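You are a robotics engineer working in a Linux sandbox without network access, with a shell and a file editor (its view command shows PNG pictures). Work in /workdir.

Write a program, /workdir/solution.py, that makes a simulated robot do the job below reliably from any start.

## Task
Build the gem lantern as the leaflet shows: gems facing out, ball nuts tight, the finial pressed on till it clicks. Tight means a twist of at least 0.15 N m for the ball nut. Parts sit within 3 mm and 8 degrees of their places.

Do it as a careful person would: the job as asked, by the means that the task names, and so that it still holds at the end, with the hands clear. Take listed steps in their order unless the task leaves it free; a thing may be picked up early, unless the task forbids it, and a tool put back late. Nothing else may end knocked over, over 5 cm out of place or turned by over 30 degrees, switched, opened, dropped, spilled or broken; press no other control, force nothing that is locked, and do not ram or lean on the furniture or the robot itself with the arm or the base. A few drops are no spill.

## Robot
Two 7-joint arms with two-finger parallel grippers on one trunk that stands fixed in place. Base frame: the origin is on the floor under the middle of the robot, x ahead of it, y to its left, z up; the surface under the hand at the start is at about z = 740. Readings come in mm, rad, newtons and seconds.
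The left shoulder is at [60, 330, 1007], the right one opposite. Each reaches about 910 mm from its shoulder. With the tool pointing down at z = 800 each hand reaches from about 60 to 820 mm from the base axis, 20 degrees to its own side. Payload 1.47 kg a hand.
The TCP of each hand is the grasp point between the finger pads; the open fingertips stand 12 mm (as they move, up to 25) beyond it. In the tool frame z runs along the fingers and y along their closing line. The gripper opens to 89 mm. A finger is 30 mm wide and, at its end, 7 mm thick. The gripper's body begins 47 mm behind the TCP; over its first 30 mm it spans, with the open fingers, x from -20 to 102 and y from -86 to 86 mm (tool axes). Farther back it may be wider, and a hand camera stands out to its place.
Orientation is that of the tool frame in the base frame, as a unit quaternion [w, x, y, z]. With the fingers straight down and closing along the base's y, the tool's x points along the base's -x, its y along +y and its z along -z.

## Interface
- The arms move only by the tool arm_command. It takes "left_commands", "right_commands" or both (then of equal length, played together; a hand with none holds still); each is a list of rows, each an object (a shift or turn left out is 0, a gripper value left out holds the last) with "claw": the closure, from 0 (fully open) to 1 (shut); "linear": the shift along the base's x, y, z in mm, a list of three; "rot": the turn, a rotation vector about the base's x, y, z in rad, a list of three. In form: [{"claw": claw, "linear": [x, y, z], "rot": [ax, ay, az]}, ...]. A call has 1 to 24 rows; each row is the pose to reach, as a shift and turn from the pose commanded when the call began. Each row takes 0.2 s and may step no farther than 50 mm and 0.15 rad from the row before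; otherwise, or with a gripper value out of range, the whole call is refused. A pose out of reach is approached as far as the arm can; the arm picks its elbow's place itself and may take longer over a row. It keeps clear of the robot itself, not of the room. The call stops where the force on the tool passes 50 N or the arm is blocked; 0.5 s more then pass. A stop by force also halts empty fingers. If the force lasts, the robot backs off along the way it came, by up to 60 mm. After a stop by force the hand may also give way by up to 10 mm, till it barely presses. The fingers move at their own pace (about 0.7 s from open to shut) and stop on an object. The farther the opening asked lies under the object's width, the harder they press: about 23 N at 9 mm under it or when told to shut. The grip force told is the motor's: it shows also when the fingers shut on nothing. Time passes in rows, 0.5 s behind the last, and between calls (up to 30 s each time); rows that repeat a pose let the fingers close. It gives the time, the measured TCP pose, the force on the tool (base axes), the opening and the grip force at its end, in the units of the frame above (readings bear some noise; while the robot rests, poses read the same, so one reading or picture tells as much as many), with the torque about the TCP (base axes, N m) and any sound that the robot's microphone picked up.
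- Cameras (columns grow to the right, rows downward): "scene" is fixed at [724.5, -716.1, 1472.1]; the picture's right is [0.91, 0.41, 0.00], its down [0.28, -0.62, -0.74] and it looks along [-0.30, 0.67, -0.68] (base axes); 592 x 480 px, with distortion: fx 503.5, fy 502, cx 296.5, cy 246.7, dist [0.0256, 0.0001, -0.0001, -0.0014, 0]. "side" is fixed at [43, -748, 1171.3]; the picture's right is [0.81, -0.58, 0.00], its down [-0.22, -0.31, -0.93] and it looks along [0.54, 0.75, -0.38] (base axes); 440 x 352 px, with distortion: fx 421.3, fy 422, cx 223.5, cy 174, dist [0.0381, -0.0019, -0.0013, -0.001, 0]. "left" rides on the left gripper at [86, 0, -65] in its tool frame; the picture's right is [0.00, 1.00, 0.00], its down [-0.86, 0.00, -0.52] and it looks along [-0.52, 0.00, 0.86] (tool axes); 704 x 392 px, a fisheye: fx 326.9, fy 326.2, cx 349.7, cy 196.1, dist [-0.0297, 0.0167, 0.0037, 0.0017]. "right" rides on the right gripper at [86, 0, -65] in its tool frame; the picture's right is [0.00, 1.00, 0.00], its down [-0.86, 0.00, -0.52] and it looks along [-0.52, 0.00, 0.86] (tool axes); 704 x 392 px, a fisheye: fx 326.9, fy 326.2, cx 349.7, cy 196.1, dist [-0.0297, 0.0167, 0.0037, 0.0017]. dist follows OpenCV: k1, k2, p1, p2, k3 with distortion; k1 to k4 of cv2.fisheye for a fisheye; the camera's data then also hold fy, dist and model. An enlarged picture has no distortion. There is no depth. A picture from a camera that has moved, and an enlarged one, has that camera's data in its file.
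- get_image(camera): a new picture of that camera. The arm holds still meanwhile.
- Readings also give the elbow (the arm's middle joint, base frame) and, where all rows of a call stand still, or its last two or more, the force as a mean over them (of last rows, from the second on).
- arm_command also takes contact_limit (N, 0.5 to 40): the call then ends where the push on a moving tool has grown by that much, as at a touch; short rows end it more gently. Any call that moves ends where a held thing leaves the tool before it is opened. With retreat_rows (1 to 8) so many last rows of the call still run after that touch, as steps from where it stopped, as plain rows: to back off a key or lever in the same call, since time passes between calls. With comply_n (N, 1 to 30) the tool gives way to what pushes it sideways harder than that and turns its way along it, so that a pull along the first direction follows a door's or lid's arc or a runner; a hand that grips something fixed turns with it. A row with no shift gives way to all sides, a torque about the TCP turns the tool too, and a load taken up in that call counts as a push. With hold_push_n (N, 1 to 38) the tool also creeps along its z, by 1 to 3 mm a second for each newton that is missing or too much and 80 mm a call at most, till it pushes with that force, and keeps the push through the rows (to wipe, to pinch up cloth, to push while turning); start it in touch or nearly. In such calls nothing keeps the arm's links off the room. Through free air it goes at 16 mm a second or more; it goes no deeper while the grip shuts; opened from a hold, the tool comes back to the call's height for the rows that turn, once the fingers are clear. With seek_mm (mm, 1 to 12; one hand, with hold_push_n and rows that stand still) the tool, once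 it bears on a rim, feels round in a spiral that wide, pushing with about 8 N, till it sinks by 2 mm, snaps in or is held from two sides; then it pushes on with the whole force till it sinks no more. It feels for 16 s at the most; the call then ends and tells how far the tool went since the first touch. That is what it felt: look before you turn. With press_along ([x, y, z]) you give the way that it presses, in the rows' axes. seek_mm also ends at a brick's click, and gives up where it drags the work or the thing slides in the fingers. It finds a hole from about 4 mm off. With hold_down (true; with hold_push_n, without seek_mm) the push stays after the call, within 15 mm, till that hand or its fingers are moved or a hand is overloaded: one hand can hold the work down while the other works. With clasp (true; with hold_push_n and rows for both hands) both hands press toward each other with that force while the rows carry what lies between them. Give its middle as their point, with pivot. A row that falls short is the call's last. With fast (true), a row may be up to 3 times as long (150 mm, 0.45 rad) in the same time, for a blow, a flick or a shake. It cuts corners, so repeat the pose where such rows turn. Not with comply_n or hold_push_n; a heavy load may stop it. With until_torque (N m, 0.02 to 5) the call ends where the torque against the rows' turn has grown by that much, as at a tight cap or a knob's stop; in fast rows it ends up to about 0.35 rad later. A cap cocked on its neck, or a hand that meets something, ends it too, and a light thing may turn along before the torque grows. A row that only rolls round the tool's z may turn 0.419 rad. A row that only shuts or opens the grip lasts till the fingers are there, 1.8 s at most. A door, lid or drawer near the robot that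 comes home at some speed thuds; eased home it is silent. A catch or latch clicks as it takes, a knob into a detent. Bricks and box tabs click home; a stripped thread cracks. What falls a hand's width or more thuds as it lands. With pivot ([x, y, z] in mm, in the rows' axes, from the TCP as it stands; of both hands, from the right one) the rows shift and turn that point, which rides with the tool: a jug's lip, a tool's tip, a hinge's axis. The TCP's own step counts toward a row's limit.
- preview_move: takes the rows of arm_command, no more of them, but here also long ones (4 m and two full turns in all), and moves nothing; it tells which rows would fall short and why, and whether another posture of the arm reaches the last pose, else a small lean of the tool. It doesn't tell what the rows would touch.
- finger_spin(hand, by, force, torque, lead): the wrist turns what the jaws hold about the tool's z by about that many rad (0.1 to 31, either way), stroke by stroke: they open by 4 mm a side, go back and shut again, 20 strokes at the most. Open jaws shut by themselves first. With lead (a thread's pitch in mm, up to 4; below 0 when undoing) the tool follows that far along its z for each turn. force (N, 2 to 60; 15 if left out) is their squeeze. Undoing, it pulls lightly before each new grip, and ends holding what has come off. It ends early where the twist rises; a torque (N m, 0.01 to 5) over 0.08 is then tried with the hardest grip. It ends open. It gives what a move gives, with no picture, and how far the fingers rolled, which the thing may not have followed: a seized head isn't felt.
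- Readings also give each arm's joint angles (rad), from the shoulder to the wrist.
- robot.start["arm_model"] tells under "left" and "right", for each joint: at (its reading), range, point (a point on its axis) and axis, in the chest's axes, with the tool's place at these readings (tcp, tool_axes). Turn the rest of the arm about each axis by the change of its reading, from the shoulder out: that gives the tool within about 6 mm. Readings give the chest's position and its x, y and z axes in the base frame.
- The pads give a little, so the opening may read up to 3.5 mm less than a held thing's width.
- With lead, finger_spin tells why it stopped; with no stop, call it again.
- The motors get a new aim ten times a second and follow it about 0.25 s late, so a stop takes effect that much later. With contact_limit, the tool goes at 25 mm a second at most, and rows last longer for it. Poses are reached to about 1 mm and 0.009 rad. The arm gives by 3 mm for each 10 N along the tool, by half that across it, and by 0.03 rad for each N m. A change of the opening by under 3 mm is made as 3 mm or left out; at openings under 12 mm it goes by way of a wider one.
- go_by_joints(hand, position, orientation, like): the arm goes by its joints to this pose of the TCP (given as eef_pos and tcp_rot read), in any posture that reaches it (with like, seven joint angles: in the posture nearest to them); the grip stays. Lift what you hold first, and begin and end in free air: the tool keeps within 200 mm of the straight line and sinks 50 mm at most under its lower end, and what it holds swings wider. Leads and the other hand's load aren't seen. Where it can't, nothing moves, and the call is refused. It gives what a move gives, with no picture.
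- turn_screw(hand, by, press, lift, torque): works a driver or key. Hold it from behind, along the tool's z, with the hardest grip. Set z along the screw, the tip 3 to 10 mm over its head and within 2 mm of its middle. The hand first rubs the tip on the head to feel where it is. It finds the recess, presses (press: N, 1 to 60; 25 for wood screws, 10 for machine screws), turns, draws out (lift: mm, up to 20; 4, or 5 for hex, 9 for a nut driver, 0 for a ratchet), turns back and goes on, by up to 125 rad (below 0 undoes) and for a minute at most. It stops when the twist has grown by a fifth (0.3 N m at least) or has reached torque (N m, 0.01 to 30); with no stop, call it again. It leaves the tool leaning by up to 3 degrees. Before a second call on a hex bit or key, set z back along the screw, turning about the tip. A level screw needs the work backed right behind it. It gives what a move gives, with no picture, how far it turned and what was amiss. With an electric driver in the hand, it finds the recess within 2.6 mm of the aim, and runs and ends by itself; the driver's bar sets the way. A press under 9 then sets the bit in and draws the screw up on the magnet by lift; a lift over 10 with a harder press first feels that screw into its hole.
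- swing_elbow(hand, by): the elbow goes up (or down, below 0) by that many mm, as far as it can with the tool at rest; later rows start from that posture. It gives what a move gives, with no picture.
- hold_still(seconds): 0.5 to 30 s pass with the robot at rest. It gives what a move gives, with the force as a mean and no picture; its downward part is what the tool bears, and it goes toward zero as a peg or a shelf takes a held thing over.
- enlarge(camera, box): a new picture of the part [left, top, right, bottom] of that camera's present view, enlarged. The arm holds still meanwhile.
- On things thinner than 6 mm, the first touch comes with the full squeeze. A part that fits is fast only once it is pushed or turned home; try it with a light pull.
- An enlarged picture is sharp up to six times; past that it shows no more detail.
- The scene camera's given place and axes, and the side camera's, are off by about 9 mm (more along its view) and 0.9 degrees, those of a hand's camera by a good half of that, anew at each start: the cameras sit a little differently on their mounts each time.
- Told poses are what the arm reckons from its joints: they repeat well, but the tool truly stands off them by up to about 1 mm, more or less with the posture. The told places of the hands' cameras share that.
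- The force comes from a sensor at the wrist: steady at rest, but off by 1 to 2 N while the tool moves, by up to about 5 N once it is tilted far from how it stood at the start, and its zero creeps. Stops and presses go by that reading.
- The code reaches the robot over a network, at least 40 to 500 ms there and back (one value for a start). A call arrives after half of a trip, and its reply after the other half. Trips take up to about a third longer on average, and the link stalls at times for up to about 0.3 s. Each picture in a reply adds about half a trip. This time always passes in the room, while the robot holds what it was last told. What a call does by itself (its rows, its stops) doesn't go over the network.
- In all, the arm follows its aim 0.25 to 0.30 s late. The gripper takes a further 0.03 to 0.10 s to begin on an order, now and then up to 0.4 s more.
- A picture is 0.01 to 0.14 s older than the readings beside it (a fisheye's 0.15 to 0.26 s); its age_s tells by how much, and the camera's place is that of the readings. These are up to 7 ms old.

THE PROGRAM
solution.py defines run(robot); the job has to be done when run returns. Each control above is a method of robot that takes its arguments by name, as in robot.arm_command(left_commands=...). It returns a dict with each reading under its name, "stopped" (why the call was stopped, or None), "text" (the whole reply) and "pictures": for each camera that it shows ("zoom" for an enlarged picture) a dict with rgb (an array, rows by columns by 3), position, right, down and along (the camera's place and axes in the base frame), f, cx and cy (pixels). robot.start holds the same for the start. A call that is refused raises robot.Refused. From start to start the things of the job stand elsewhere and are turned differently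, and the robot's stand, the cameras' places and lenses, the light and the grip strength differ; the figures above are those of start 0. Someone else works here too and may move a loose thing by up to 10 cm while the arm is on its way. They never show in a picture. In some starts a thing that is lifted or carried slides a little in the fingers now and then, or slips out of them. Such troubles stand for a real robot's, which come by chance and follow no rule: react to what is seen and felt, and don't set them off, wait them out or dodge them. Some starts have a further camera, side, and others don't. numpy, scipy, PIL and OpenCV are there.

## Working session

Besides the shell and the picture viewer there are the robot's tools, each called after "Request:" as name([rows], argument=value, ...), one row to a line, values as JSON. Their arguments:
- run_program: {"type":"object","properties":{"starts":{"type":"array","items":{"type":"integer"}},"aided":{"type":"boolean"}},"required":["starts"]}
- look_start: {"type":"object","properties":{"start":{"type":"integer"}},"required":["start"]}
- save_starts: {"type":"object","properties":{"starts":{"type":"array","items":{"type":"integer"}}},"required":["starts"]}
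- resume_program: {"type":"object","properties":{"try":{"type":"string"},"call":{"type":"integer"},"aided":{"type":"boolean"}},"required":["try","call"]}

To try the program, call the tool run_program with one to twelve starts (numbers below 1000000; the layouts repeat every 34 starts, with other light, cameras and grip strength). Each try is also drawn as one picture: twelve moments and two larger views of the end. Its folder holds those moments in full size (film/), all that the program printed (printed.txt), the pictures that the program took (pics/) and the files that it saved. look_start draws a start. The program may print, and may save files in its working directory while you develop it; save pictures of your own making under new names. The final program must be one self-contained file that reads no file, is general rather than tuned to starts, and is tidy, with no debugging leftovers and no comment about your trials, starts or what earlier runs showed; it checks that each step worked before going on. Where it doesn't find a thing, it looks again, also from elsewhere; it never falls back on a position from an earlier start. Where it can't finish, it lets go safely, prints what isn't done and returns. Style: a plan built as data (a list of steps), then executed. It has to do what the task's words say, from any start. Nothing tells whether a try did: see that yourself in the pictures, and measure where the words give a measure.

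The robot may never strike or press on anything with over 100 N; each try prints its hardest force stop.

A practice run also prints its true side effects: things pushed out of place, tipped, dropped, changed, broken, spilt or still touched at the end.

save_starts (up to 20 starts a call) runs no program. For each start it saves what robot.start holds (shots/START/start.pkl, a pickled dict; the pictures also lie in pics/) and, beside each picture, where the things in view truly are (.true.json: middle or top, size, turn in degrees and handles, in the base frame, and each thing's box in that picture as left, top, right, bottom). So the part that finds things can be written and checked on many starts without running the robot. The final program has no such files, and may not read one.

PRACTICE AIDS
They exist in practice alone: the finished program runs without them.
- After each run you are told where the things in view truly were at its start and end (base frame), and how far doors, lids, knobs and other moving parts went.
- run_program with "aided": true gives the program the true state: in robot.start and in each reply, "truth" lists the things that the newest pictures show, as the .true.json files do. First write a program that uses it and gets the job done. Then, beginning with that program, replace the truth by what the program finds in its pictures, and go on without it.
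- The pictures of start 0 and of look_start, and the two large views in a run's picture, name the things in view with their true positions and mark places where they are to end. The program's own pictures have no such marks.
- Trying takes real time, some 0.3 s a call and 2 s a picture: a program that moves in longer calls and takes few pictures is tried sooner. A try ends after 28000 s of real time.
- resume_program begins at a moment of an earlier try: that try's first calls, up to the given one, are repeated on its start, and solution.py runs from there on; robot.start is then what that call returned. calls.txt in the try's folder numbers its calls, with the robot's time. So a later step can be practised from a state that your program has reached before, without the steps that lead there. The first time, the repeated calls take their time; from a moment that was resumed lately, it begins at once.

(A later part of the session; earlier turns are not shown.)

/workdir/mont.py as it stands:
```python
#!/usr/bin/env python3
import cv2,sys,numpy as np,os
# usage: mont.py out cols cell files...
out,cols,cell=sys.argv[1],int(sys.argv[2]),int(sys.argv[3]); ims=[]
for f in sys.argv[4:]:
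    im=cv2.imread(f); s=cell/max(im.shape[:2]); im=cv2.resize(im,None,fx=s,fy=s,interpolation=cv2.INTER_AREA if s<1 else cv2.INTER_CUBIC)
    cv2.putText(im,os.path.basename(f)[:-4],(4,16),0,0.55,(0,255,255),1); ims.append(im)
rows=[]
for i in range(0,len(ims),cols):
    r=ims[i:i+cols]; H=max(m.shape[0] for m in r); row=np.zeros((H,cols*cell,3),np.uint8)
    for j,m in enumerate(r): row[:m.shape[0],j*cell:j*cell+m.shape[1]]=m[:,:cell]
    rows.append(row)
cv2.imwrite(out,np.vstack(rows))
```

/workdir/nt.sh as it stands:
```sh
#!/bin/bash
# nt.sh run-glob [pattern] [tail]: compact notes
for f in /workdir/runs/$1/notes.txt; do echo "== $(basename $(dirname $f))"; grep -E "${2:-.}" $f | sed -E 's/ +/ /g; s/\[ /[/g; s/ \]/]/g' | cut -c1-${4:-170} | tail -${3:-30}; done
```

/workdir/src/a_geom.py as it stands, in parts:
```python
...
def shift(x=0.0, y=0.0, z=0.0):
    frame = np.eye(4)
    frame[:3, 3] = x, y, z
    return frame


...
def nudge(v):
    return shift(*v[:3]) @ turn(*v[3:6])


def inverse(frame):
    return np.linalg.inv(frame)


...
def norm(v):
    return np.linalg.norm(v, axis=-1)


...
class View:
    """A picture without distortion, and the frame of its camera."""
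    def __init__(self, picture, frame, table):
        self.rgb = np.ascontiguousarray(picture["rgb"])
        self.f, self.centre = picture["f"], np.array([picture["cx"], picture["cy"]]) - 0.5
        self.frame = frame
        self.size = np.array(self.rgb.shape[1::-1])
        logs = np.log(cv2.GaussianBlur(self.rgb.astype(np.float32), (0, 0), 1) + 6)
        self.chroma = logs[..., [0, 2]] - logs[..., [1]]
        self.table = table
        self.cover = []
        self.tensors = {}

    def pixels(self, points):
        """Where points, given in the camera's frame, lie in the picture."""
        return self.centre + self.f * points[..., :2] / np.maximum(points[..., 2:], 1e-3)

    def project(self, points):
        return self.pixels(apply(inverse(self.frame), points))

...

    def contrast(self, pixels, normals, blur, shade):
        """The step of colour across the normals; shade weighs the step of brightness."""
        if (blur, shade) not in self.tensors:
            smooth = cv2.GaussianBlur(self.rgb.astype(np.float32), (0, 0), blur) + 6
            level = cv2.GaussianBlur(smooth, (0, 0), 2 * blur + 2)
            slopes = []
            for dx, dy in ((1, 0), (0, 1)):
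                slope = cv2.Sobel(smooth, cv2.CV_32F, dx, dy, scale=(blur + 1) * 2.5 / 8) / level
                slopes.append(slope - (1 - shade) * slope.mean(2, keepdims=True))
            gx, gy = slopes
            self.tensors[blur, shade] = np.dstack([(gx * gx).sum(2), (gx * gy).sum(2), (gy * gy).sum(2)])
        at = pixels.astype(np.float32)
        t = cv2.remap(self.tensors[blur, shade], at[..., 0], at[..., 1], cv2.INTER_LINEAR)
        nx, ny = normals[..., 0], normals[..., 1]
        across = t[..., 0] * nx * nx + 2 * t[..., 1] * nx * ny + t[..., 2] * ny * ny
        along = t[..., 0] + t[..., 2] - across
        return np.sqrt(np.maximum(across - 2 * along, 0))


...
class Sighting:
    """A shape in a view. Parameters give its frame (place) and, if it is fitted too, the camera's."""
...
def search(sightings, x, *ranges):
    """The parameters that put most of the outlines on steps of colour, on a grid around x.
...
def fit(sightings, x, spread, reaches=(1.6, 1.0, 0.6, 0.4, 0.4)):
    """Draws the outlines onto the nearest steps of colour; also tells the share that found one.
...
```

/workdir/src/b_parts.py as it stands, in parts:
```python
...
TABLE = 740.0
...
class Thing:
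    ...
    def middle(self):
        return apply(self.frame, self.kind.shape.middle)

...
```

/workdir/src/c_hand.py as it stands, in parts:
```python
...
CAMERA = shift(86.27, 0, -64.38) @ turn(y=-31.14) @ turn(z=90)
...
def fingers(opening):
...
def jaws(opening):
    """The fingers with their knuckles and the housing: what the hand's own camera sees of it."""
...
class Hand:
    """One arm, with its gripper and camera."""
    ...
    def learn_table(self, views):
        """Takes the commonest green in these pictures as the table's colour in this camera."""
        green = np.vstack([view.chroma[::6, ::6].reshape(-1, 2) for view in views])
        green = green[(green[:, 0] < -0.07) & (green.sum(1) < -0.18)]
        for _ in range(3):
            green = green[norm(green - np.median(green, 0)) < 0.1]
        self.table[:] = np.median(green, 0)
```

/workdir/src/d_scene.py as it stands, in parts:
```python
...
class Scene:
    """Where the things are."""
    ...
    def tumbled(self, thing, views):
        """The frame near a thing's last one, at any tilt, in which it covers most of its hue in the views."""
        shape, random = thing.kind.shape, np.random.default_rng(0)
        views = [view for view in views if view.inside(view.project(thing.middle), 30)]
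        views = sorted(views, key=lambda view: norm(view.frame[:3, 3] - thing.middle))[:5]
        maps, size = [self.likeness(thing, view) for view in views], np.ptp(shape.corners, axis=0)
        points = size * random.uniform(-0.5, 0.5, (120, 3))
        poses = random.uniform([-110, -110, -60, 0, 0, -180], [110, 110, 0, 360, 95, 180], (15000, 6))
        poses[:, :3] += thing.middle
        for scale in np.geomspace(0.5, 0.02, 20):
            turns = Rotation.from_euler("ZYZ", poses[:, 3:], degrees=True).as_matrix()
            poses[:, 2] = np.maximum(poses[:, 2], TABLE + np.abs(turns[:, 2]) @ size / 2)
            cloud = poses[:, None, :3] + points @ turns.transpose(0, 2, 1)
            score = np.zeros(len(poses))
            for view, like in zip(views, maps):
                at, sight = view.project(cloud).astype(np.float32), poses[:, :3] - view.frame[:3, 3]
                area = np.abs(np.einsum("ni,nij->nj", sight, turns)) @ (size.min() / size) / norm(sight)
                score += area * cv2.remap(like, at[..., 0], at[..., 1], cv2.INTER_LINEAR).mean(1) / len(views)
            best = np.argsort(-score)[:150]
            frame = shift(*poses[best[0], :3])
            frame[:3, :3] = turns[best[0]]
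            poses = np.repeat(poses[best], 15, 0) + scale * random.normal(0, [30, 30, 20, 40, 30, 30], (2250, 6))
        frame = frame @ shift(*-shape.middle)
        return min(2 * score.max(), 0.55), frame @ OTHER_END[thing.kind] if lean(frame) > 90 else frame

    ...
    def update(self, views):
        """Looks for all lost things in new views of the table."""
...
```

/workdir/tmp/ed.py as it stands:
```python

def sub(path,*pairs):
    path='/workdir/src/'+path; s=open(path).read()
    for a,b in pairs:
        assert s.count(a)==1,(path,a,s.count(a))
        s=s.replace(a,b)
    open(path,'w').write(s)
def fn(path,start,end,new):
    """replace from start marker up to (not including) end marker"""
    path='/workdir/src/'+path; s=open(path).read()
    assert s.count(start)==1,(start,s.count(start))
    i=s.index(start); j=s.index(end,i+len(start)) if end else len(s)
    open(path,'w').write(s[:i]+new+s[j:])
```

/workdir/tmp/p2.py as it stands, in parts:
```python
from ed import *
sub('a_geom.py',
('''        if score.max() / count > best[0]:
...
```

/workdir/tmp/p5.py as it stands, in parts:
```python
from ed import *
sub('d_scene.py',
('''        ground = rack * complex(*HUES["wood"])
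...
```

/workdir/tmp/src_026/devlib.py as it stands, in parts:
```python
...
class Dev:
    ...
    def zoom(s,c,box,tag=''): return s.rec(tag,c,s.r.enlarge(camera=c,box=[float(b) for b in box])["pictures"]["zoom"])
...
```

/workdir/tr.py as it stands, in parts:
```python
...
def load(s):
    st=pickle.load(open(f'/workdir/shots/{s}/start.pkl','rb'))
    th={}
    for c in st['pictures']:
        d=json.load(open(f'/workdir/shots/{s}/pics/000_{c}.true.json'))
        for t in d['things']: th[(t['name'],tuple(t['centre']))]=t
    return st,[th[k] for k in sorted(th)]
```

```bash
cd /workdir && ls -la runs/030_start195 runs/030_start195/pics | head -40; cat runs/030_start195/printed.txt | tail -20; tail -3 runs/030_start195/calls.txt | cut -c1-200; ./nt.sh '030_start198' 'STEP (1[3-9]|2)|TROUBLE|nut|exam|drag|set|grip|align|close' 400 150 | awk '/STEP 14/{p=1} p' | head -40
```

```text
runs/030_start195:
total 1340
drwxr-xr-x  4 agent agent    4096 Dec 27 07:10 .
drwxr-xr-x 77 agent agent    4096 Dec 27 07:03 ..
-rw-r--r--  1 agent agent    1100 Jan  1  1970 calls.txt
drwxr-xr-x  2 agent agent    4096 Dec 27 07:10 film
-rw-r--r--  1 agent agent 1260688 Jan  1  1970 film.png
drwxr-xr-x  2 agent agent    4096 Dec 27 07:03 pics
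-rw-r--r--  1 agent agent       0 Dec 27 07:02 printed.txt
-rw-r--r--  1 agent agent   87141 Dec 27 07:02 solution.py

runs/030_start195/pics:
total 13256
drwxr-xr-x 2 agent agent   4096 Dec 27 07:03 .
drwxr-xr-x 4 agent agent   4096 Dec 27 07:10 ..
-rw-r--r-- 1 agent agent    271 Jan  1  1970 000_left.json
-rw-r--r-- 1 agent agent 444036 Jan  1  1970 000_left.png
-rw-r--r-- 1 agent agent    272 Jan  1  1970 000_right.json
-rw-r--r-- 1 agent agent 430717 Jan  1  1970 000_right.png
-rw-r--r-- 1 agent agent    276 Jan  1  1970 000_scene.json
-rw-r--r-- 1 agent agent 434088 Jan  1  1970 000_scene.png
-rw-r--r-- 1 agent agent    276 Jan  1  1970 000_side.json
-rw-r--r-- 1 agent agent 195415 Jan  1  1970 000_side.png
-rw-r--r-- 1 agent agent    192 Jan  1  1970 014_zoom.json
-rw-r--r-- 1 agent agent 733098 Jan  1  1970 014_zoom.png
-rw-r--r-- 1 agent agent    193 Jan  1  1970 016_zoom.json
-rw-r--r-- 1 agent agent 756480 Jan  1  1970 016_zoom.png
-rw-r--r-- 1 agent agent    193 Jan  1  1970 017_zoom.json
-rw-r--r-- 1 agent agent 759751 Jan  1  1970 017_zoom.png
-rw-r--r-- 1 agent agent    197 Jan  1  1970 021_zoom.json
-rw-r--r-- 1 agent agent 767763 Jan  1  1970 021_zoom.png
-rw-r--r-- 1 agent agent    197 Jan  1  1970 025_zoom.json
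-rw-r--r-- 1 agent agent 777334 Jan  1  1970 025_zoom.png
-rw-r--r-- 1 agent agent    196 Jan  1  1970 028_zoom.json
-rw-r--r-- 1 agent agent 791000 Jan  1  1970 028_zoom.png
-rw-r--r-- 1 agent agent    198 Jan  1  1970 032_zoom.json
-rw-r--r-- 1 agent agent 762355 Jan  1  1970 032_zoom.png
-rw-r--r-- 1 agent agent    197 Jan  1  1970 036_zoom.json
-rw-r--r-- 1 agent agent 762548 Jan  1  1970 036_zoom.png
-rw-r--r-- 1 agent agent    196 Jan  1  1970 043_zoom.json
52 73.8 s hold_still
53 73.9 s enlarge
54 77.9 s arm_command
STEP 14 830 fit_part 243
plan nut 1.01 ('left', 22.4, 0) None
see nut left [637.66 149.07 740.] [1.69 -5.51 0.] 0.0 0.05 d064
TROUBLE 2079.3 the nut is no longer where it was
nut [((0.96), (0.87), [624.0, 103.0], 0), ((0.63), (0.87), [624.0, 103.0], 180)]
plan nut 1.01 ('left', 22.4, 0) None
rests nut [(0, (0.86)), (0, (0.86)), (90, (0.53)), (90, (0.53)), (90, (0.53)), (90, (0.61)), (90, (0.58)), (90, (0.52)), (90, (0.52)), (90, (0.62)), (
examined [622.76 104.96 752.5] 0.0 d065
plan nut 1.01 ('left', 22.4, 0) None
see nut left [622.53 104.94 740.] [-0.24 -0.02 0.] 0.0 0.97 d066
see nut left [622.51 105.16 740.3] [-0.02 0.22 0.3] 0.0 0.93 d067
 grip 22.9 [0.8 0.1 0.2] 26.2 0.23
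 align [0.75 -0.39 0.41 0.26 0.07 -0.04 1.54 0.1 -0.26 0.02 -0. 0.45 2.04 -1.46 0.58] [0.75 0.73 0.85 0.78] d068
 close [-0.6 -0.05 -0.36 0. 0. -0.02 -0.79 -0.06 0.43 0.01 0. -0.01 1.12 -0.72 -0.38] [0.88 0.83 0.88 0.87] d069
 down nut [0. 0.] [-0.09 0.35 8.15] [0.9 0. -0.2]
 down nut [0.9 0.] [1.11 -0.65 9.55] [1.6 0.4 2.1]
 down nut [0.45 0.78] [-0.49 0.95 5.45] [-2.2 0.1 2.8]
see nut left [475.73 202.61 863.83] [-0.66 0.62 -0.62] 0.0 0.98 d070
STEP 15 923 tighten 278
see nut left [476.33 202.89 864.45] [-0.05 0.9 0.] 0.0 0.98 d071
see nut left [475.79 202.72 863.9] [-0.54 -0.17 -0.54] 0.0 0.93 d072
see nut left [476.44 204.59 863.9] [0.65 1.87 0.] 0.0 0.85 d073
see nut left [475.61 203.66 862.21] [-0.83 -0.93 -1.69] 0.0 0.94 d074
see nut left [476.84 204.65 862.21] [1.23 0.99 0.] 0.0 0.82 d075
see nut left [475.26 203.23 860.01] [-1.58 -1.42 -2.2] 0.0 0.93 d076
see nut left [475.24 203.37 858.42] [-0.02 0.14 -1.59] 0.0 0.98 d077
 nut z [-1.14 1.38 -0.58]
STEP 16 960 fit_part 283
plan nut 1.33 ('right', 22.4, 0) None
see nut right [571.01 -279.43 740.] [0.85 1.31 0.] 0.0 0.93 d078
see nut right [571.38 -279.67 740.5] [0.37 -0.24 0.5] 0.0 0.94 d079
 grip 22.9 [0.1 0.4 0.5] 25.2 0.11
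TROUBLE 2537.0 the nut slipped out of the fingers
nut [((0.25), (0.34), [342.0, 184.0], 90), ((0.21), (0.32), [339.0, 162.0], 0), ((0.23), (0.31), [342.0, 161.0], 180), ((0.29), (0.31), [824.0, -361.0
plan nut 1.34 ('right', 22.4, 0) None
see nut right [640.26 -253.78 740.] [1.22 1.29 0.] 0.0 0.94 d080
see nut right [640.57 -253.95 740.21] [0.31 -0.17 0.21] 0.0 0.93 d081
 grip 22.9 [0.1 0.4 0.3] 25.5 0.57
TROUBLE 2655.5 the nut slipped out of the fingers
nut [((0.36), (0.96), [772.0, -193.0], 0), ((0.43), (0.96), [769.0, -195.0], 180), ((0.64), (0.93), [786.0, -191.0], 90), ((0.97), (0.9), [662.0, -125
```

```bash
cd /workdir && cat > slips.py <<'EOF'
import sys,pickle,glob,numpy as np
for d in sorted(glob.glob('runs/'+sys.argv[1])):
    try: log=pickle.load(open(d+'/rec.pkl','rb'))
    except Exception: continue
    for i,(n,k,r) in enumerate(log):
        if isinstance(r,dict) and r.get('stopped') and 'left the tool' in r['stopped']:
            h='left' if 'left_commands' in k else 'right'
            p=next(log[j][2] for j in range(i-1,-1,-1) if isinstance(log[j][2],dict) and h+'_eef_pos' in log[j][2])
            rows=k[h+'_commands']
            print(d[5:],i,h,'from',np.round(p[h+'_eef_pos']),'to',np.round(r[h+'_eef_pos']),'dt',round(r['t']-p['t'],1),'w',p[h+'_gripper_width'],r[h+'_gripper_width'],len(rows),r['stopped'][:40],r['text'].partition('heard:')[2][:40].replace('\n',' '))
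EOF
python3 slips.py '0[23]*'; free -m; cat runs/030_start195/pics/014_zoom.json; ls runs/030_start195/pics | grep zoom.png | tr '\n' ' '
```

```text
020_start109 429 left from [464.  92. 771.] to [413. 106. 923.] dt 2.5 w 22.8 12.4 11 stopped in row 8 (left hand): the held t  thud stopped in row 8 (left hand): the 
026_start136 420 left from [445. 286. 824.] to [445. 287. 968.] dt 2.1 w 5.7 0.0 22 stopped in row 6 (left hand): the held t 
026_start137 436 left from [ 505. -128.  770.] to [ 505. -128.  922.] dt 2.7 w 22.3 12.2 20 stopped in row 6 (left hand): the held t  thud stopped in row 6 (left hand): the 
027_start136 18 left from [484. 166. 762.] to [482. 166. 774.] dt 0.8 w 66.9 68.0 1 stopped in row 1 (left hand): the held t 
030_start187 647 left from [727.  29. 770.] to [720.  30. 924.] dt 3.2 w 22.3 13.0 17 stopped in row 8 (left hand): the held t  thud stopped in row 8 (left hand): the 
030_start189 579 right from [ 575. -210.  768.] to [552. 110. 921.] dt 4.1 w 22.8 12.0 17 stopped in row 17 (right hand): the held  thud stopped in row 17 (right hand): th
030_start194 388 left from [482. 180. 823.] to [482. 181. 968.] dt 4.2 w 5.7 0.0 22 stopped in row 6 (left hand): the held t 
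030_start197 67 left from [437. 146. 771.] to [440. 143. 919.] dt 6.5 w 43.2 33.6 15 stopped in row 6 (left hand): the held t  thud stopped in row 6 (left hand): the 
030_start198 375 left from [685. 296. 824.] to [683. 293. 970.] dt 6.6 w 5.6 0.0 22 stopped in row 7 (left hand): the held t  thud stopped in row 7 (left hand): the 
030_start198 972 right from [ 571. -280.  769.] to [421. 111. 920.] dt 4.6 w 22.9 12.7 22 stopped in row 19 (right hand): the held  thud, thud stopped in row 19 (right han
030_start198 1028 right from [ 641. -253.  768.] to [ 641. -254.  921.] dt 2.9 w 22.9 12.7 22 stopped in row 6 (right hand): the held  
               total        used        free      shared  buff/cache   available
Mem:            3984         390        3618          13         198        3593
Swap:              0           0           0
{"position": [447.3, 399.4, 1129.6], "right": [-0.0028, -1.0, -0.0017], "down": [-0.96, 0.0022, 0.2802], "along": [-0.2801, 0.0025, -0.96], "f": 878.3, "cx": 351.9, "cy": 14.2, "age_s": 0.169}014_zoom.png 016_zoom.png 017_zoom.png 021_zoom.png 025_zoom.png 028_zoom.png 032_zoom.png 036_zoom.png 043_zoom.png 046_zoom.png 047_zoom.png 051_zoom.png 054_zoom.png 058_zoom.png 061_zoom.png 065_zoom.png 
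```

```bash
cd /workdir && ./nt.sh '030_start191' '.' 400 200 | awk '/STEP 22/{p=1} p' | grep -E 'align|close|grip' | head; python3 mont.py tmp/m.png 2 700 runs/030_start191/d110.jpg runs/030_start191/d111.jpg runs/030_start191/d112.jpg runs/030_start191/d122.jpg; python3 -c "
import cv2
a=[cv2.imread('runs/030_start191/d%d.jpg'%k) for k in (110,111,112,122)]
print([x.shape for x in a])
import numpy as np
def w(x,W): return cv2.resize(x,(W,x.shape[0]*W//x.shape[1]))
r=np.hstack([cv2.resize(x,(x.shape[1]*500//704,500)) for x in a[2:]])
cv2.imwrite('tmp/m.png',np.vstack([w(a[1],1400),w(r,1400)]))"
```

```text
 grip 53.9 [0.6 0. 0.3] 22.1 29.68
 align [-3.76 -0.56 -0.09 0.28 0.06 0.28 -0.99 -0.01 0.09 -0.09 1.11 0. -5.1 -1.04 0.98] [0.68 0.34 0.56 0.7] d110
 close [-0.01 0.1 0.13 0. 0. -0.08 0.28 0.06 -0.03 -0.01 -0.18 0. -5.23 -0.46 1.45] [0.71 0.45 0.51 0.86] d111
 grip 20.8 [0.9 0.1 -1.3] 27.6 14.95
 grip 19.5 [1. 0.3 -1.6] 22.1 34.91
 align [2.44 0.89 1.15 0.13 0.17 -0.36 -0.9 -0.01 0.16 0.02 8.35 0. -1.85 -1.17 1.2] [0.77 0.38 0.73 0.53] d119
 align [0.52 -0.61 1.67 0.09 0.09 0.21 0.23 -0. -0.23 0.01 0.57 0. -1.15 -1.77 1.8] [0.79 0.37 0.9 0.54] d120
 close [0.05 0.18 1.8 0. 0. -0. 0.11 0.02 -0.12 0. -0.07 0. -0.59 -2.41 1.99] [0.78 0.34 1. 0.68] d121
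[(704, 1408, 3), (704, 1408, 3), (704, 704, 3), (704, 704, 3)]
```

View /workdir/tmp/m.png

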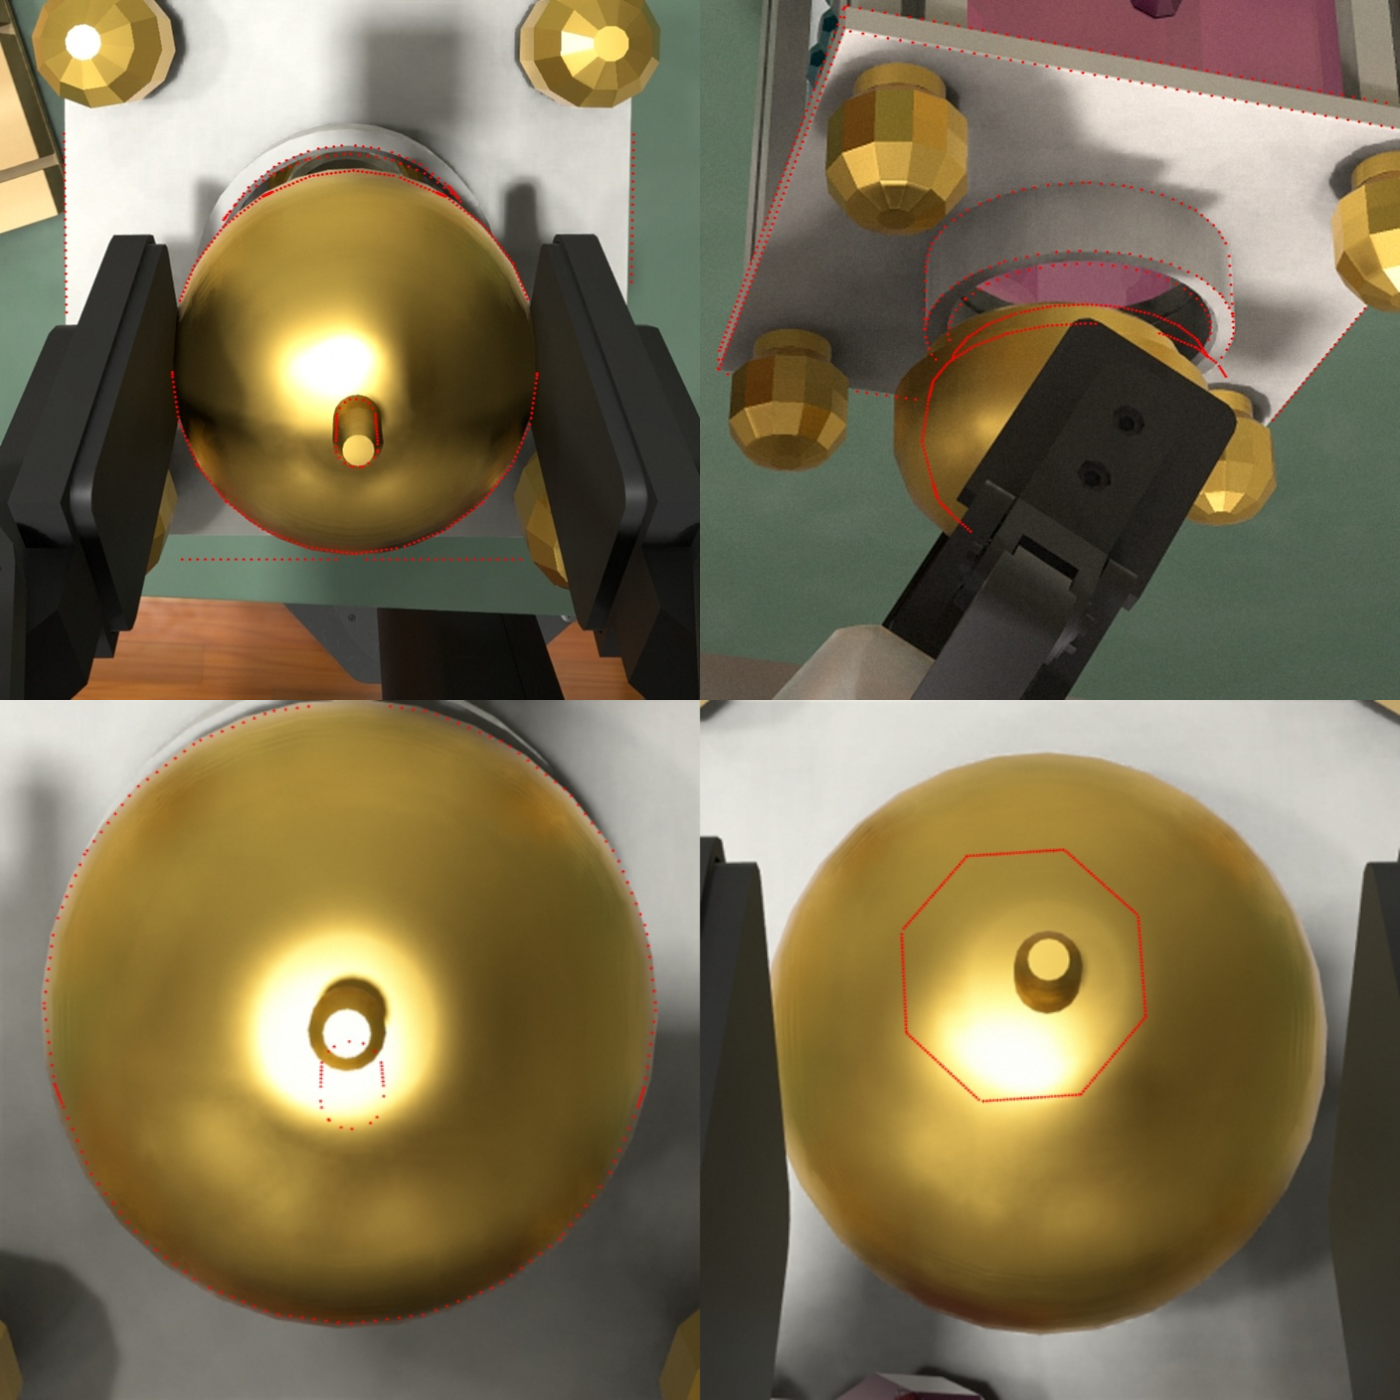

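View /workdir/runs/030_start191/d110.jpg

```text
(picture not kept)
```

```bash
cd /workdir && cat > al.py <<'EOF'
import sys,glob,re,numpy as np,collections
D=collections.defaultdict(list)
for d in sorted(sum((glob.glob('runs/'+a) for a in sys.argv[1:]),[])):
    try: L=open(d+'/notes.txt').read().split('\n')
    except Exception: continue
    kind=None
    for l in L:
        if l.startswith('plan '): kind=l.split()[1]
        m=re.match(r' (align|close) \[(.*?)\] \[(.*?)\] (d\d+)',l)
        if m: D[kind,m[1]].append((np.array(m[2].split(),float),np.array(m[3].split(),float),d[5:]+'/'+m[4]))
np.set_printoptions(precision=2,suppress=True,linewidth=200)
for k,v in D.items():
    S=np.array([s for x,s,n in v]); X=np.array([x for x,s,n in v])
    print(k,len(v),'med',np.median(S,0),'min',S.min(0),[v[i][2][9:] for i in S.argmin(0)],'maxxy',np.abs(X[:,:2]).max(0))
EOF
python3 al.py '029*' '030*'
```

```text
('holder', 'align') 14 med [0.81 0.75 0.81 0.9 ] min [0.77 0.59 0.76 0.85] ['193/d006', '196/d003', '187/d004', '197/d006'] maxxy [2.65 2.28]
('holder', 'close') 13 med [0.96 0.92 0.98 0.94] min [0.91 0.68 0.91 0.87] ['196/d004', '196/d004', '187/d005', '189/d004'] maxxy [0.32 0.35]
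('candle', 'align') 13 med [0.85 0.8  0.83 0.84] min [0.81 0.71 0.76 0.73] ['192/d011', '192/d011', '193/d011', '186/d008'] maxxy [0.94 0.9 ]
('candle', 'close') 13 med [0.96 0.92 0.99 0.95] min [0.86 0.75 0.95 0.93] ['192/d012', '192/d012', '189/d009', '184/d009'] maxxy [0.83 0.42]
('post', 'align') 55 med [0.9  0.91 0.85 0.85] min [0.74 0.63 0.76 0.79] ['186/d028', '185/d026', '185/d016', '184/d013'] maxxy [2.09 2.56]
('post', 'close') 52 med [0.97 0.97 0.99 0.95] min [0.88 0.83 0.91 0.84] ['186/d031', '186/d031', '184/d019', '196/d014'] maxxy [0.8  0.97]
('pane', 'align') 65 med [0.84 0.8  0.77 0.83] min [0.69 0.63 0.66 0.63] ['186/d040', '193/d051', '197/d042', '192/d061'] maxxy [2.   3.72]
('pane', 'close') 57 med [0.9  0.91 0.88 0.94] min [0.82 0.71 0.64 0.8 ] ['189/d034', '198/d053', '192/d038', '198/d053'] maxxy [0.89 1.04]
('top', 'align') 15 med [0.81 0.82 0.8  0.85] min [0.76 0.7  0.64 0.74] ['198/d061', '198/d061', '189/d054', '185/d056'] maxxy [1.34 1.67]
('top', 'close') 14 med [0.8  0.79 0.83 0.85] min [0.42 0.31 0.69 0.75] ['197/d062', '197/d062', '189/d055', '191/d058'] maxxy [0.33 0.72]
('nut', 'align') 54 med [0.85 0.75 0.8  0.79] min [0.5  0.   0.62 0.73] ['193/d100', '192/d110', '184/d082', '184/d058'] maxxy [2.51 2.1 ]
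('nut', 'close') 51 med [0.9  0.87 0.89 0.83] min [0.62 0.   0.65 0.71] ['193/d102', '192/d111', '184/d059', '192/d073'] maxxy [0.6 0.5]
('dome', 'align') 13 med [0.77 0.76 0.79 0.75] min [0.67 0.34 0.56 0.65] ['193/d113', '191/d110', '191/d110', '185/d111'] maxxy [3.76 1.58]
('dome', 'close') 12 med [0.82 0.81 0.89 0.88] min [0.71 0.45 0.51 0.79] ['191/d111', '191/d111', '191/d111', '192/d123'] maxxy [0.55 0.26]
('finial', 'align') 13 med [0.82 0.79 0.84 0.72] min [0.65 0.35 0.68 0.53] ['196/d112', '196/d112', '185/d117', '191/d119'] maxxy [2.44 1.  ]
('finial', 'close') 12 med [0.93 0.9  0.96 0.86] min [0.77 0.34 0.8  0.68] ['196/d113', '191/d121', '189/d123', '191/d121'] maxxy [0.53 0.89]
```

```bash
cd /workdir && ./nt.sh '030_start197' '.' 600 170 | awk '/STEP 12/{p=1} /STEP 14/{p=0} p' | grep -v '^see' | awk '/down/{c++; if(c>3 && c%6)next} !/down/{c=0} 1' | head -50; cat > dn.py <<'EOF'
import sys,glob,re,numpy as np,collections
D=collections.defaultdict(list); I=collections.defaultdict(list)
for d in sorted(sum((glob.glob('runs/'+a) for a in sys.argv[1:]),[])):
    try: L=open(d+'/notes.txt').read().split('\n')
    except Exception: continue
    n=0
    for a,b in zip(L,L[1:]):
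        m=re.match(r'  down (\w+) \[(.*?)\] \[(.*?)\]',a)
        n=n+1 if m else 0
        if m and not b.startswith('  down'):
            D[m[1]].append((float(m[3].split()[2]),n))
            s=re.match(r'see (\w+) \w+ \[.*?\] \[(.*?)\] (\S+) (\S+)',b)
            if s and s[1]==m[1]: I[m[1]].append([*np.array(s[2].split(),float),float(s[3]),float(s[4])])
np.set_printoptions(precision=1,suppress=True,linewidth=200)
for k,v in D.items():
    z=np.sort([a for a,n in v]); A=np.array(I[k]); print(k,'z',z[[0,len(z)//2]],z[-4:],'pecks',sorted(n for a,n in v)[-6:],'inspect xy',np.sort(np.hypot(A[:,0],A[:,1]))[-4:],'z',np.sort(A[:,2])[[0,1,-2,-1]],'share',np.sort(A[:,4])[:3]*10)
EOF
python3 dn.py '029*' '030*'
```

```text
STEP 12 507 fit_part 159
plan pane 5.06 ('left', 6, 0) None
 gems True 0.34
 grip 5.7 [0.1 -0.7 0.9] 26.9 3.73
 align [-1.01 0.94 -0.29 0.12 -0.06 0.01 -0.65 0.19 6.91 0.01 0.27 0. 1.35 1.21 -1.5] [0.9 0.91 0.79 0.72] d055
 align [0.08 -0.06 -0.46 0.16 -0.08 0.01 -0.19 0.04 -0.01 0. 0.03 0. 1.43 1.06 -1.61] [0.92 0.93 0.77 0.71] d056
 close [-0.17 -0.22 -0.35 0. 0. 0.1 0.14 -0.01 -0.28 0.01 -0.18 0. 0.91 0.51 -0.73] [0.95 0.99 0.89 0.95] d057
 down pane [0. 0.] [0.56 -0.32 0.41] [0. -1.3 2.8]
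STEP 13 547 fit_part 174
plan top 0.52 ('left', 56.2, 0) None
 grip 54.0 [0.1 -1. 1.3] 28.2 0.16
 align [0.56 0.07 -0.74 -0.11 -0. -0.22 0.02 0.15 -0.91 -0. 0.53 -0.06 1.67 -1.03 0.21] [0.83 0.83 0.77 0.76] d061
 close [-0.07 0.05 1.11 0. 0. 0.07 0.68 0.03 -0.98 -0.02 -0.1 0.04 1.46 -1.58 2.37] [0.42 0.31 0.82 0.82] d062
 down top [0. 0.] [-0.03 -0.41 6.52] [0.3 -0.5 3.2]
 down top [0.9 0.] [0.67 -0.01 6.62] [-1.2 -0.3 3.]
 down top [0.45 0.78] [0.67 0.59 6.52] [-0.1 -0.6 2.7]
 down top [-0.45 -0.78] [-1.03 -0.61 6.52] [2.2 -1.4 2.3]
 down top [-1.46 1.06] [-0.93 1.29 6.52] [0.6 -5.3 1.2]
TROUBLE 1418.9 the top did not go in
 again [0.1 2.9 2.] 5.56
plan top 1.1 ('left', 56.2, 0) None
 align [-0.02 0.06 -0.6 0.01 0.01 0.1 -0.37 0.04 7.38 0.12 0.49 0.09 2.43 -0.95 0.88] [0.77 0.78 0.78 0.79] d063
 align [0.08 -0.15 -1.1 -0.01 0.02 0. -0.05 0.03 -0.02 -0.01 0.01 0.01 2.48 -1.05 0.34] [0.81 0.81 0.78 0.82] d064
 close [-0.11 0.11 -0.18 0. 0. 0.01 -0. -0.04 0.1 0.01 -0.08 -0.07 2.41 -1.07 0.91] [0.76 0.78 0.8 0.82] d065
 down top [0. 0.] [0.6 -0.21 0.41] [-0.2 -0.5 2.7]
holder z [-0.   0.2] [0.4 0.5 0.5 0.6] pecks [1, 1, 1, 1, 1, 1] inspect xy [1.1 1.1 1.2 1.6] z [-0.2 -0.2  1.3  1.6] share [9.4 9.5 9.7]
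candle z [1.3 1.7] [1.9 1.9 1.9 1.9] pecks [1, 1, 1, 1, 1, 1] inspect xy [1.5 1.6 1.7 1.8] z [-0.  -0.   1.2  1.2] share [9.5 9.6 9.6]
post z [-0.9  0.5] [1.6 2.1 2.2 2.3] pecks [1, 1, 1, 1, 2, 4] inspect xy [1.4 1.4 1.4 1.4] z [-1.4 -1.3  1.2  1.2] share [8.6 9.1 9.2]
pane z [-1.8  0.2] [1.3 1.6 1.7 7. ] pecks [1, 1, 1, 1, 1, 17] inspect xy [2.4 2.6 2.7 3.5] z [-0.6 -0.5  0.1  0.1] share [8.9 9.  9. ]
top z [-0.4  0. ] [0.2 0.4 1.1 6.4] pecks [1, 1, 2, 4, 5, 17] inspect xy [0.9 1.  1.1 1.1] z [-1.2 -0.6  0.5  0.7] share [8.2 8.3 8.4]
nut z [1.3 5.1] [6.1 6.2 6.7 7.6] pecks [1, 1, 3, 3, 3, 5] inspect xy [1.1 1.1 1.1 1.5] z [-3.5 -1.6  2.   2.2] share [9.  9.1 9.3]
dome z [-1.3 -0.7] [-0.6 -0.6  3.3  4.6] pecks [1, 1, 1, 1, 4, 4] inspect xy [1.3 1.4 1.4 3.6] z [-1.9 -1.1  1.4  3.3] share [8.7 9.5 9.7]
finial z [0.8 1. ] [1.2 1.2 1.4 4.7] pecks [1, 1, 1, 1, 1, 3] inspect xy [1.4 2.2 2.2 4.8] z [-0.9 -0.5  2.4  3. ] share [3.5 9.3 9.6]
```

```bash
cd /workdir/tmp && cat > t6.py <<'EOF'
from ld import *
import json,resource,time,faulthandler
faulthandler.enable()
d='/workdir/runs/030_start195/pics/'
fs=sorted(glob.glob(d+'*zoom.png'))
def load(f,mount,table):
    p=json.load(open(f[:-3]+'json')); told=S.shift(*p['position']); told[:3,:3]=Rotation.from_matrix(np.column_stack([p[k] for k in ('right','down','along')])).as_matrix()
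    v=S.View(dict(p,rgb=cv2.imread(f)[...,::-1]),told@mount,table); v.tool=told@S.inverse(S.CAMERA); v.cover=[(S.jaws(89),v.tool)]; return v
views=[]
for part in (fs[:8],fs[8:]):
    table=np.zeros(2,np.float32); ss=[]
    for f,w in zip(part[:2],(18,88.8)):
        v=load(f,np.eye(4),table); v.cover=[]
        ss.append(S.Sighting(v,S.fingers(w),lambda x:np.eye(4),camera=lambda x:S.CAMERA@S.nudge(x),shade=1))
    x=S.search(ss,np.zeros(6),(0,15,1),(1,15,1),(2,24,2)); x,share=S.fit(ss,x,[4,4,4,.5,.5,.5],(2,1.6,1,.6,.4,.4,.3)); print(x.round(1),share)
    own=[load(f,S.nudge(x),table) for f in part[2:]]
    class H: pass
    h=H(); h.table=table; S.Hand.learn_table(h,own); views+=own
rss=lambda:resource.getrusage(resource.RUSAGE_SELF).ru_maxrss//1024
print('rss',rss())
sc=S.Scene([np.array([60,330,1007.]),np.array([60,-330,1007.])])
f0=sc.find
def find(t,v,p):
    t0=time.time(); f0(t,v,p); print(t.kind.name,t.lost,t.middle.round(),rss(),round(time.time()-t0,1),sum(len(v.tensors) for v in views),flush=True)
sc.find=find
sc.update(views); print(rss())
EOF
python3 t6.py
```

```text
[-2.2 -1.4 -3.2 -0.   0.   0. ] 0.7620967741935484
[ -2.6   4.7 -13.7  -0.    0.2   0.3] 0.7505070993914807
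rss 234
leaflet False [906. 154. 878.] 282 1.5 4
post rack False [668. 437. 746.] 327 3.0 12
pane rack False [621. 304. 749.] 339 4.1 14
top False [549. -67. 750.] 373 1.5 20
base False [558. 121. 805.] 384 1.4 22
dome False [ 452. -282.  762.] 418 1.0 28
holder False [688. 128. 756.] 429 0.5 30
candle False [ 724. -261.  778.] 463 0.9 36
finial False [ 680. -166.  750.] 486 3.2 40
nut False [ 664. -254.  752.] 497 1.1 42
nut False [426.   6. 752.] 497 0.7 42
nut False [746. -70. 752.] 497 0.5 42
nut False [665. -48. 752.] 497 0.3 42
497
```

```bash
cd /workdir/tmp && python3 - <<'EOF'
from ed import *
fn('a_geom.py','    def contrast(self, pixels','        nx, ny = normals','''    @functools.lru_cache(maxsize=6)
    def tensor(self, blur, shade):
        """The products of the colours' slopes at each pixel; shade weighs the slope of brightness."""
        smooth = cv2.GaussianBlur(self.rgb.astype(np.float32), (0, 0), blur) + 6
        level = cv2.GaussianBlur(smooth, (0, 0), 2 * blur + 2)
        slopes = []
        for dx, dy in ((1, 0), (0, 1)):
            slope = cv2.Sobel(smooth, cv2.CV_32F, dx, dy, scale=(blur + 1) * 2.5 / 8) / level
            slopes.append(slope - (1 - shade) * slope.mean(2, keepdims=True))
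        gx, gy = slopes
        return np.dstack([(gx * gx).sum(2), (gx * gy).sum(2), (gy * gy).sum(2)])

    def contrast(self, pixels, normals, blur, shade):
        """The step of colour across the normals."""
        at = pixels.astype(np.float32)
        t = cv2.remap(self.tensor(blur, shade), at[..., 0], at[..., 1], cv2.INTER_LINEAR)
''')
sub('a_geom.py',("        self.cover = []\n        self.tensors = {}\n","        self.cover = []\n"))
fn('d_scene.py','        points = size * random.uniform','            best = np.argsort','''        points = size * random.uniform(-0.5, 0.5, (120, 3))
        poses = random.uniform([-110, -110, -60, 0, 0, -180], [110, 110, 0, 360, 95, 180], (15000, 6))
        poses[:, :3] += thing.middle
        for scale in np.geomspace(0.5, 0.02, 20):
            turns = Rotation.from_euler("ZYZ", poses[:, 3:], degrees=True).as_matrix()
            poses[:, 2] = np.maximum(poses[:, 2], TABLE + np.abs(turns[:, 2]) @ size / 2)
            score = np.zeros(len(poses))
            for (view, like), some in itertools.product(zip(views, maps), np.arange(len(poses)).reshape(-1, 750)):
                at = view.project(poses[some, None, :3] + points @ turns[some].transpose(0, 2, 1)).astype(np.float32)
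                sight = poses[some, :3] - view.frame[:3, 3]
                area = np.abs(np.einsum("ni,nij->nj", sight, turns[some])) @ (size.min() / size) / norm(sight)
                score[some] += area * cv2.remap(like, at[..., 0], at[..., 1], cv2.INTER_LINEAR).mean(1) / len(views)
''')
EOF
cd .. && ./mk.sh && cd tmp && sed -i 's/,sum(len(v.tensors) for v in views)//' t6.py && python3 t6.py
```

```text
[-2.2 -1.4 -3.2 -0.   0.   0. ] 0.7620967741935484
[ -2.6   4.7 -13.7  -0.    0.2   0.3] 0.7505070993914807
rss 229
leaflet False [906. 154. 878.] 271 2.0
post rack False [668. 437. 746.] 271 4.1
pane rack False [621. 304. 749.] 271 7.2
top False [549. -67. 750.] 271 2.1
base False [558. 121. 805.] 271 2.1
dome False [ 452. -282.  762.] 271 0.9
holder False [688. 128. 756.] 271 0.9
candle False [ 724. -261.  778.] 271 0.9
finial False [ 680. -166.  750.] 271 3.4
nut False [ 664. -254.  752.] 271 1.8
nut False [426.   6. 752.] 271 2.0
nut False [746. -70. 752.] 271 1.2
nut False [665. -48. 752.] 271 0.2
271
```

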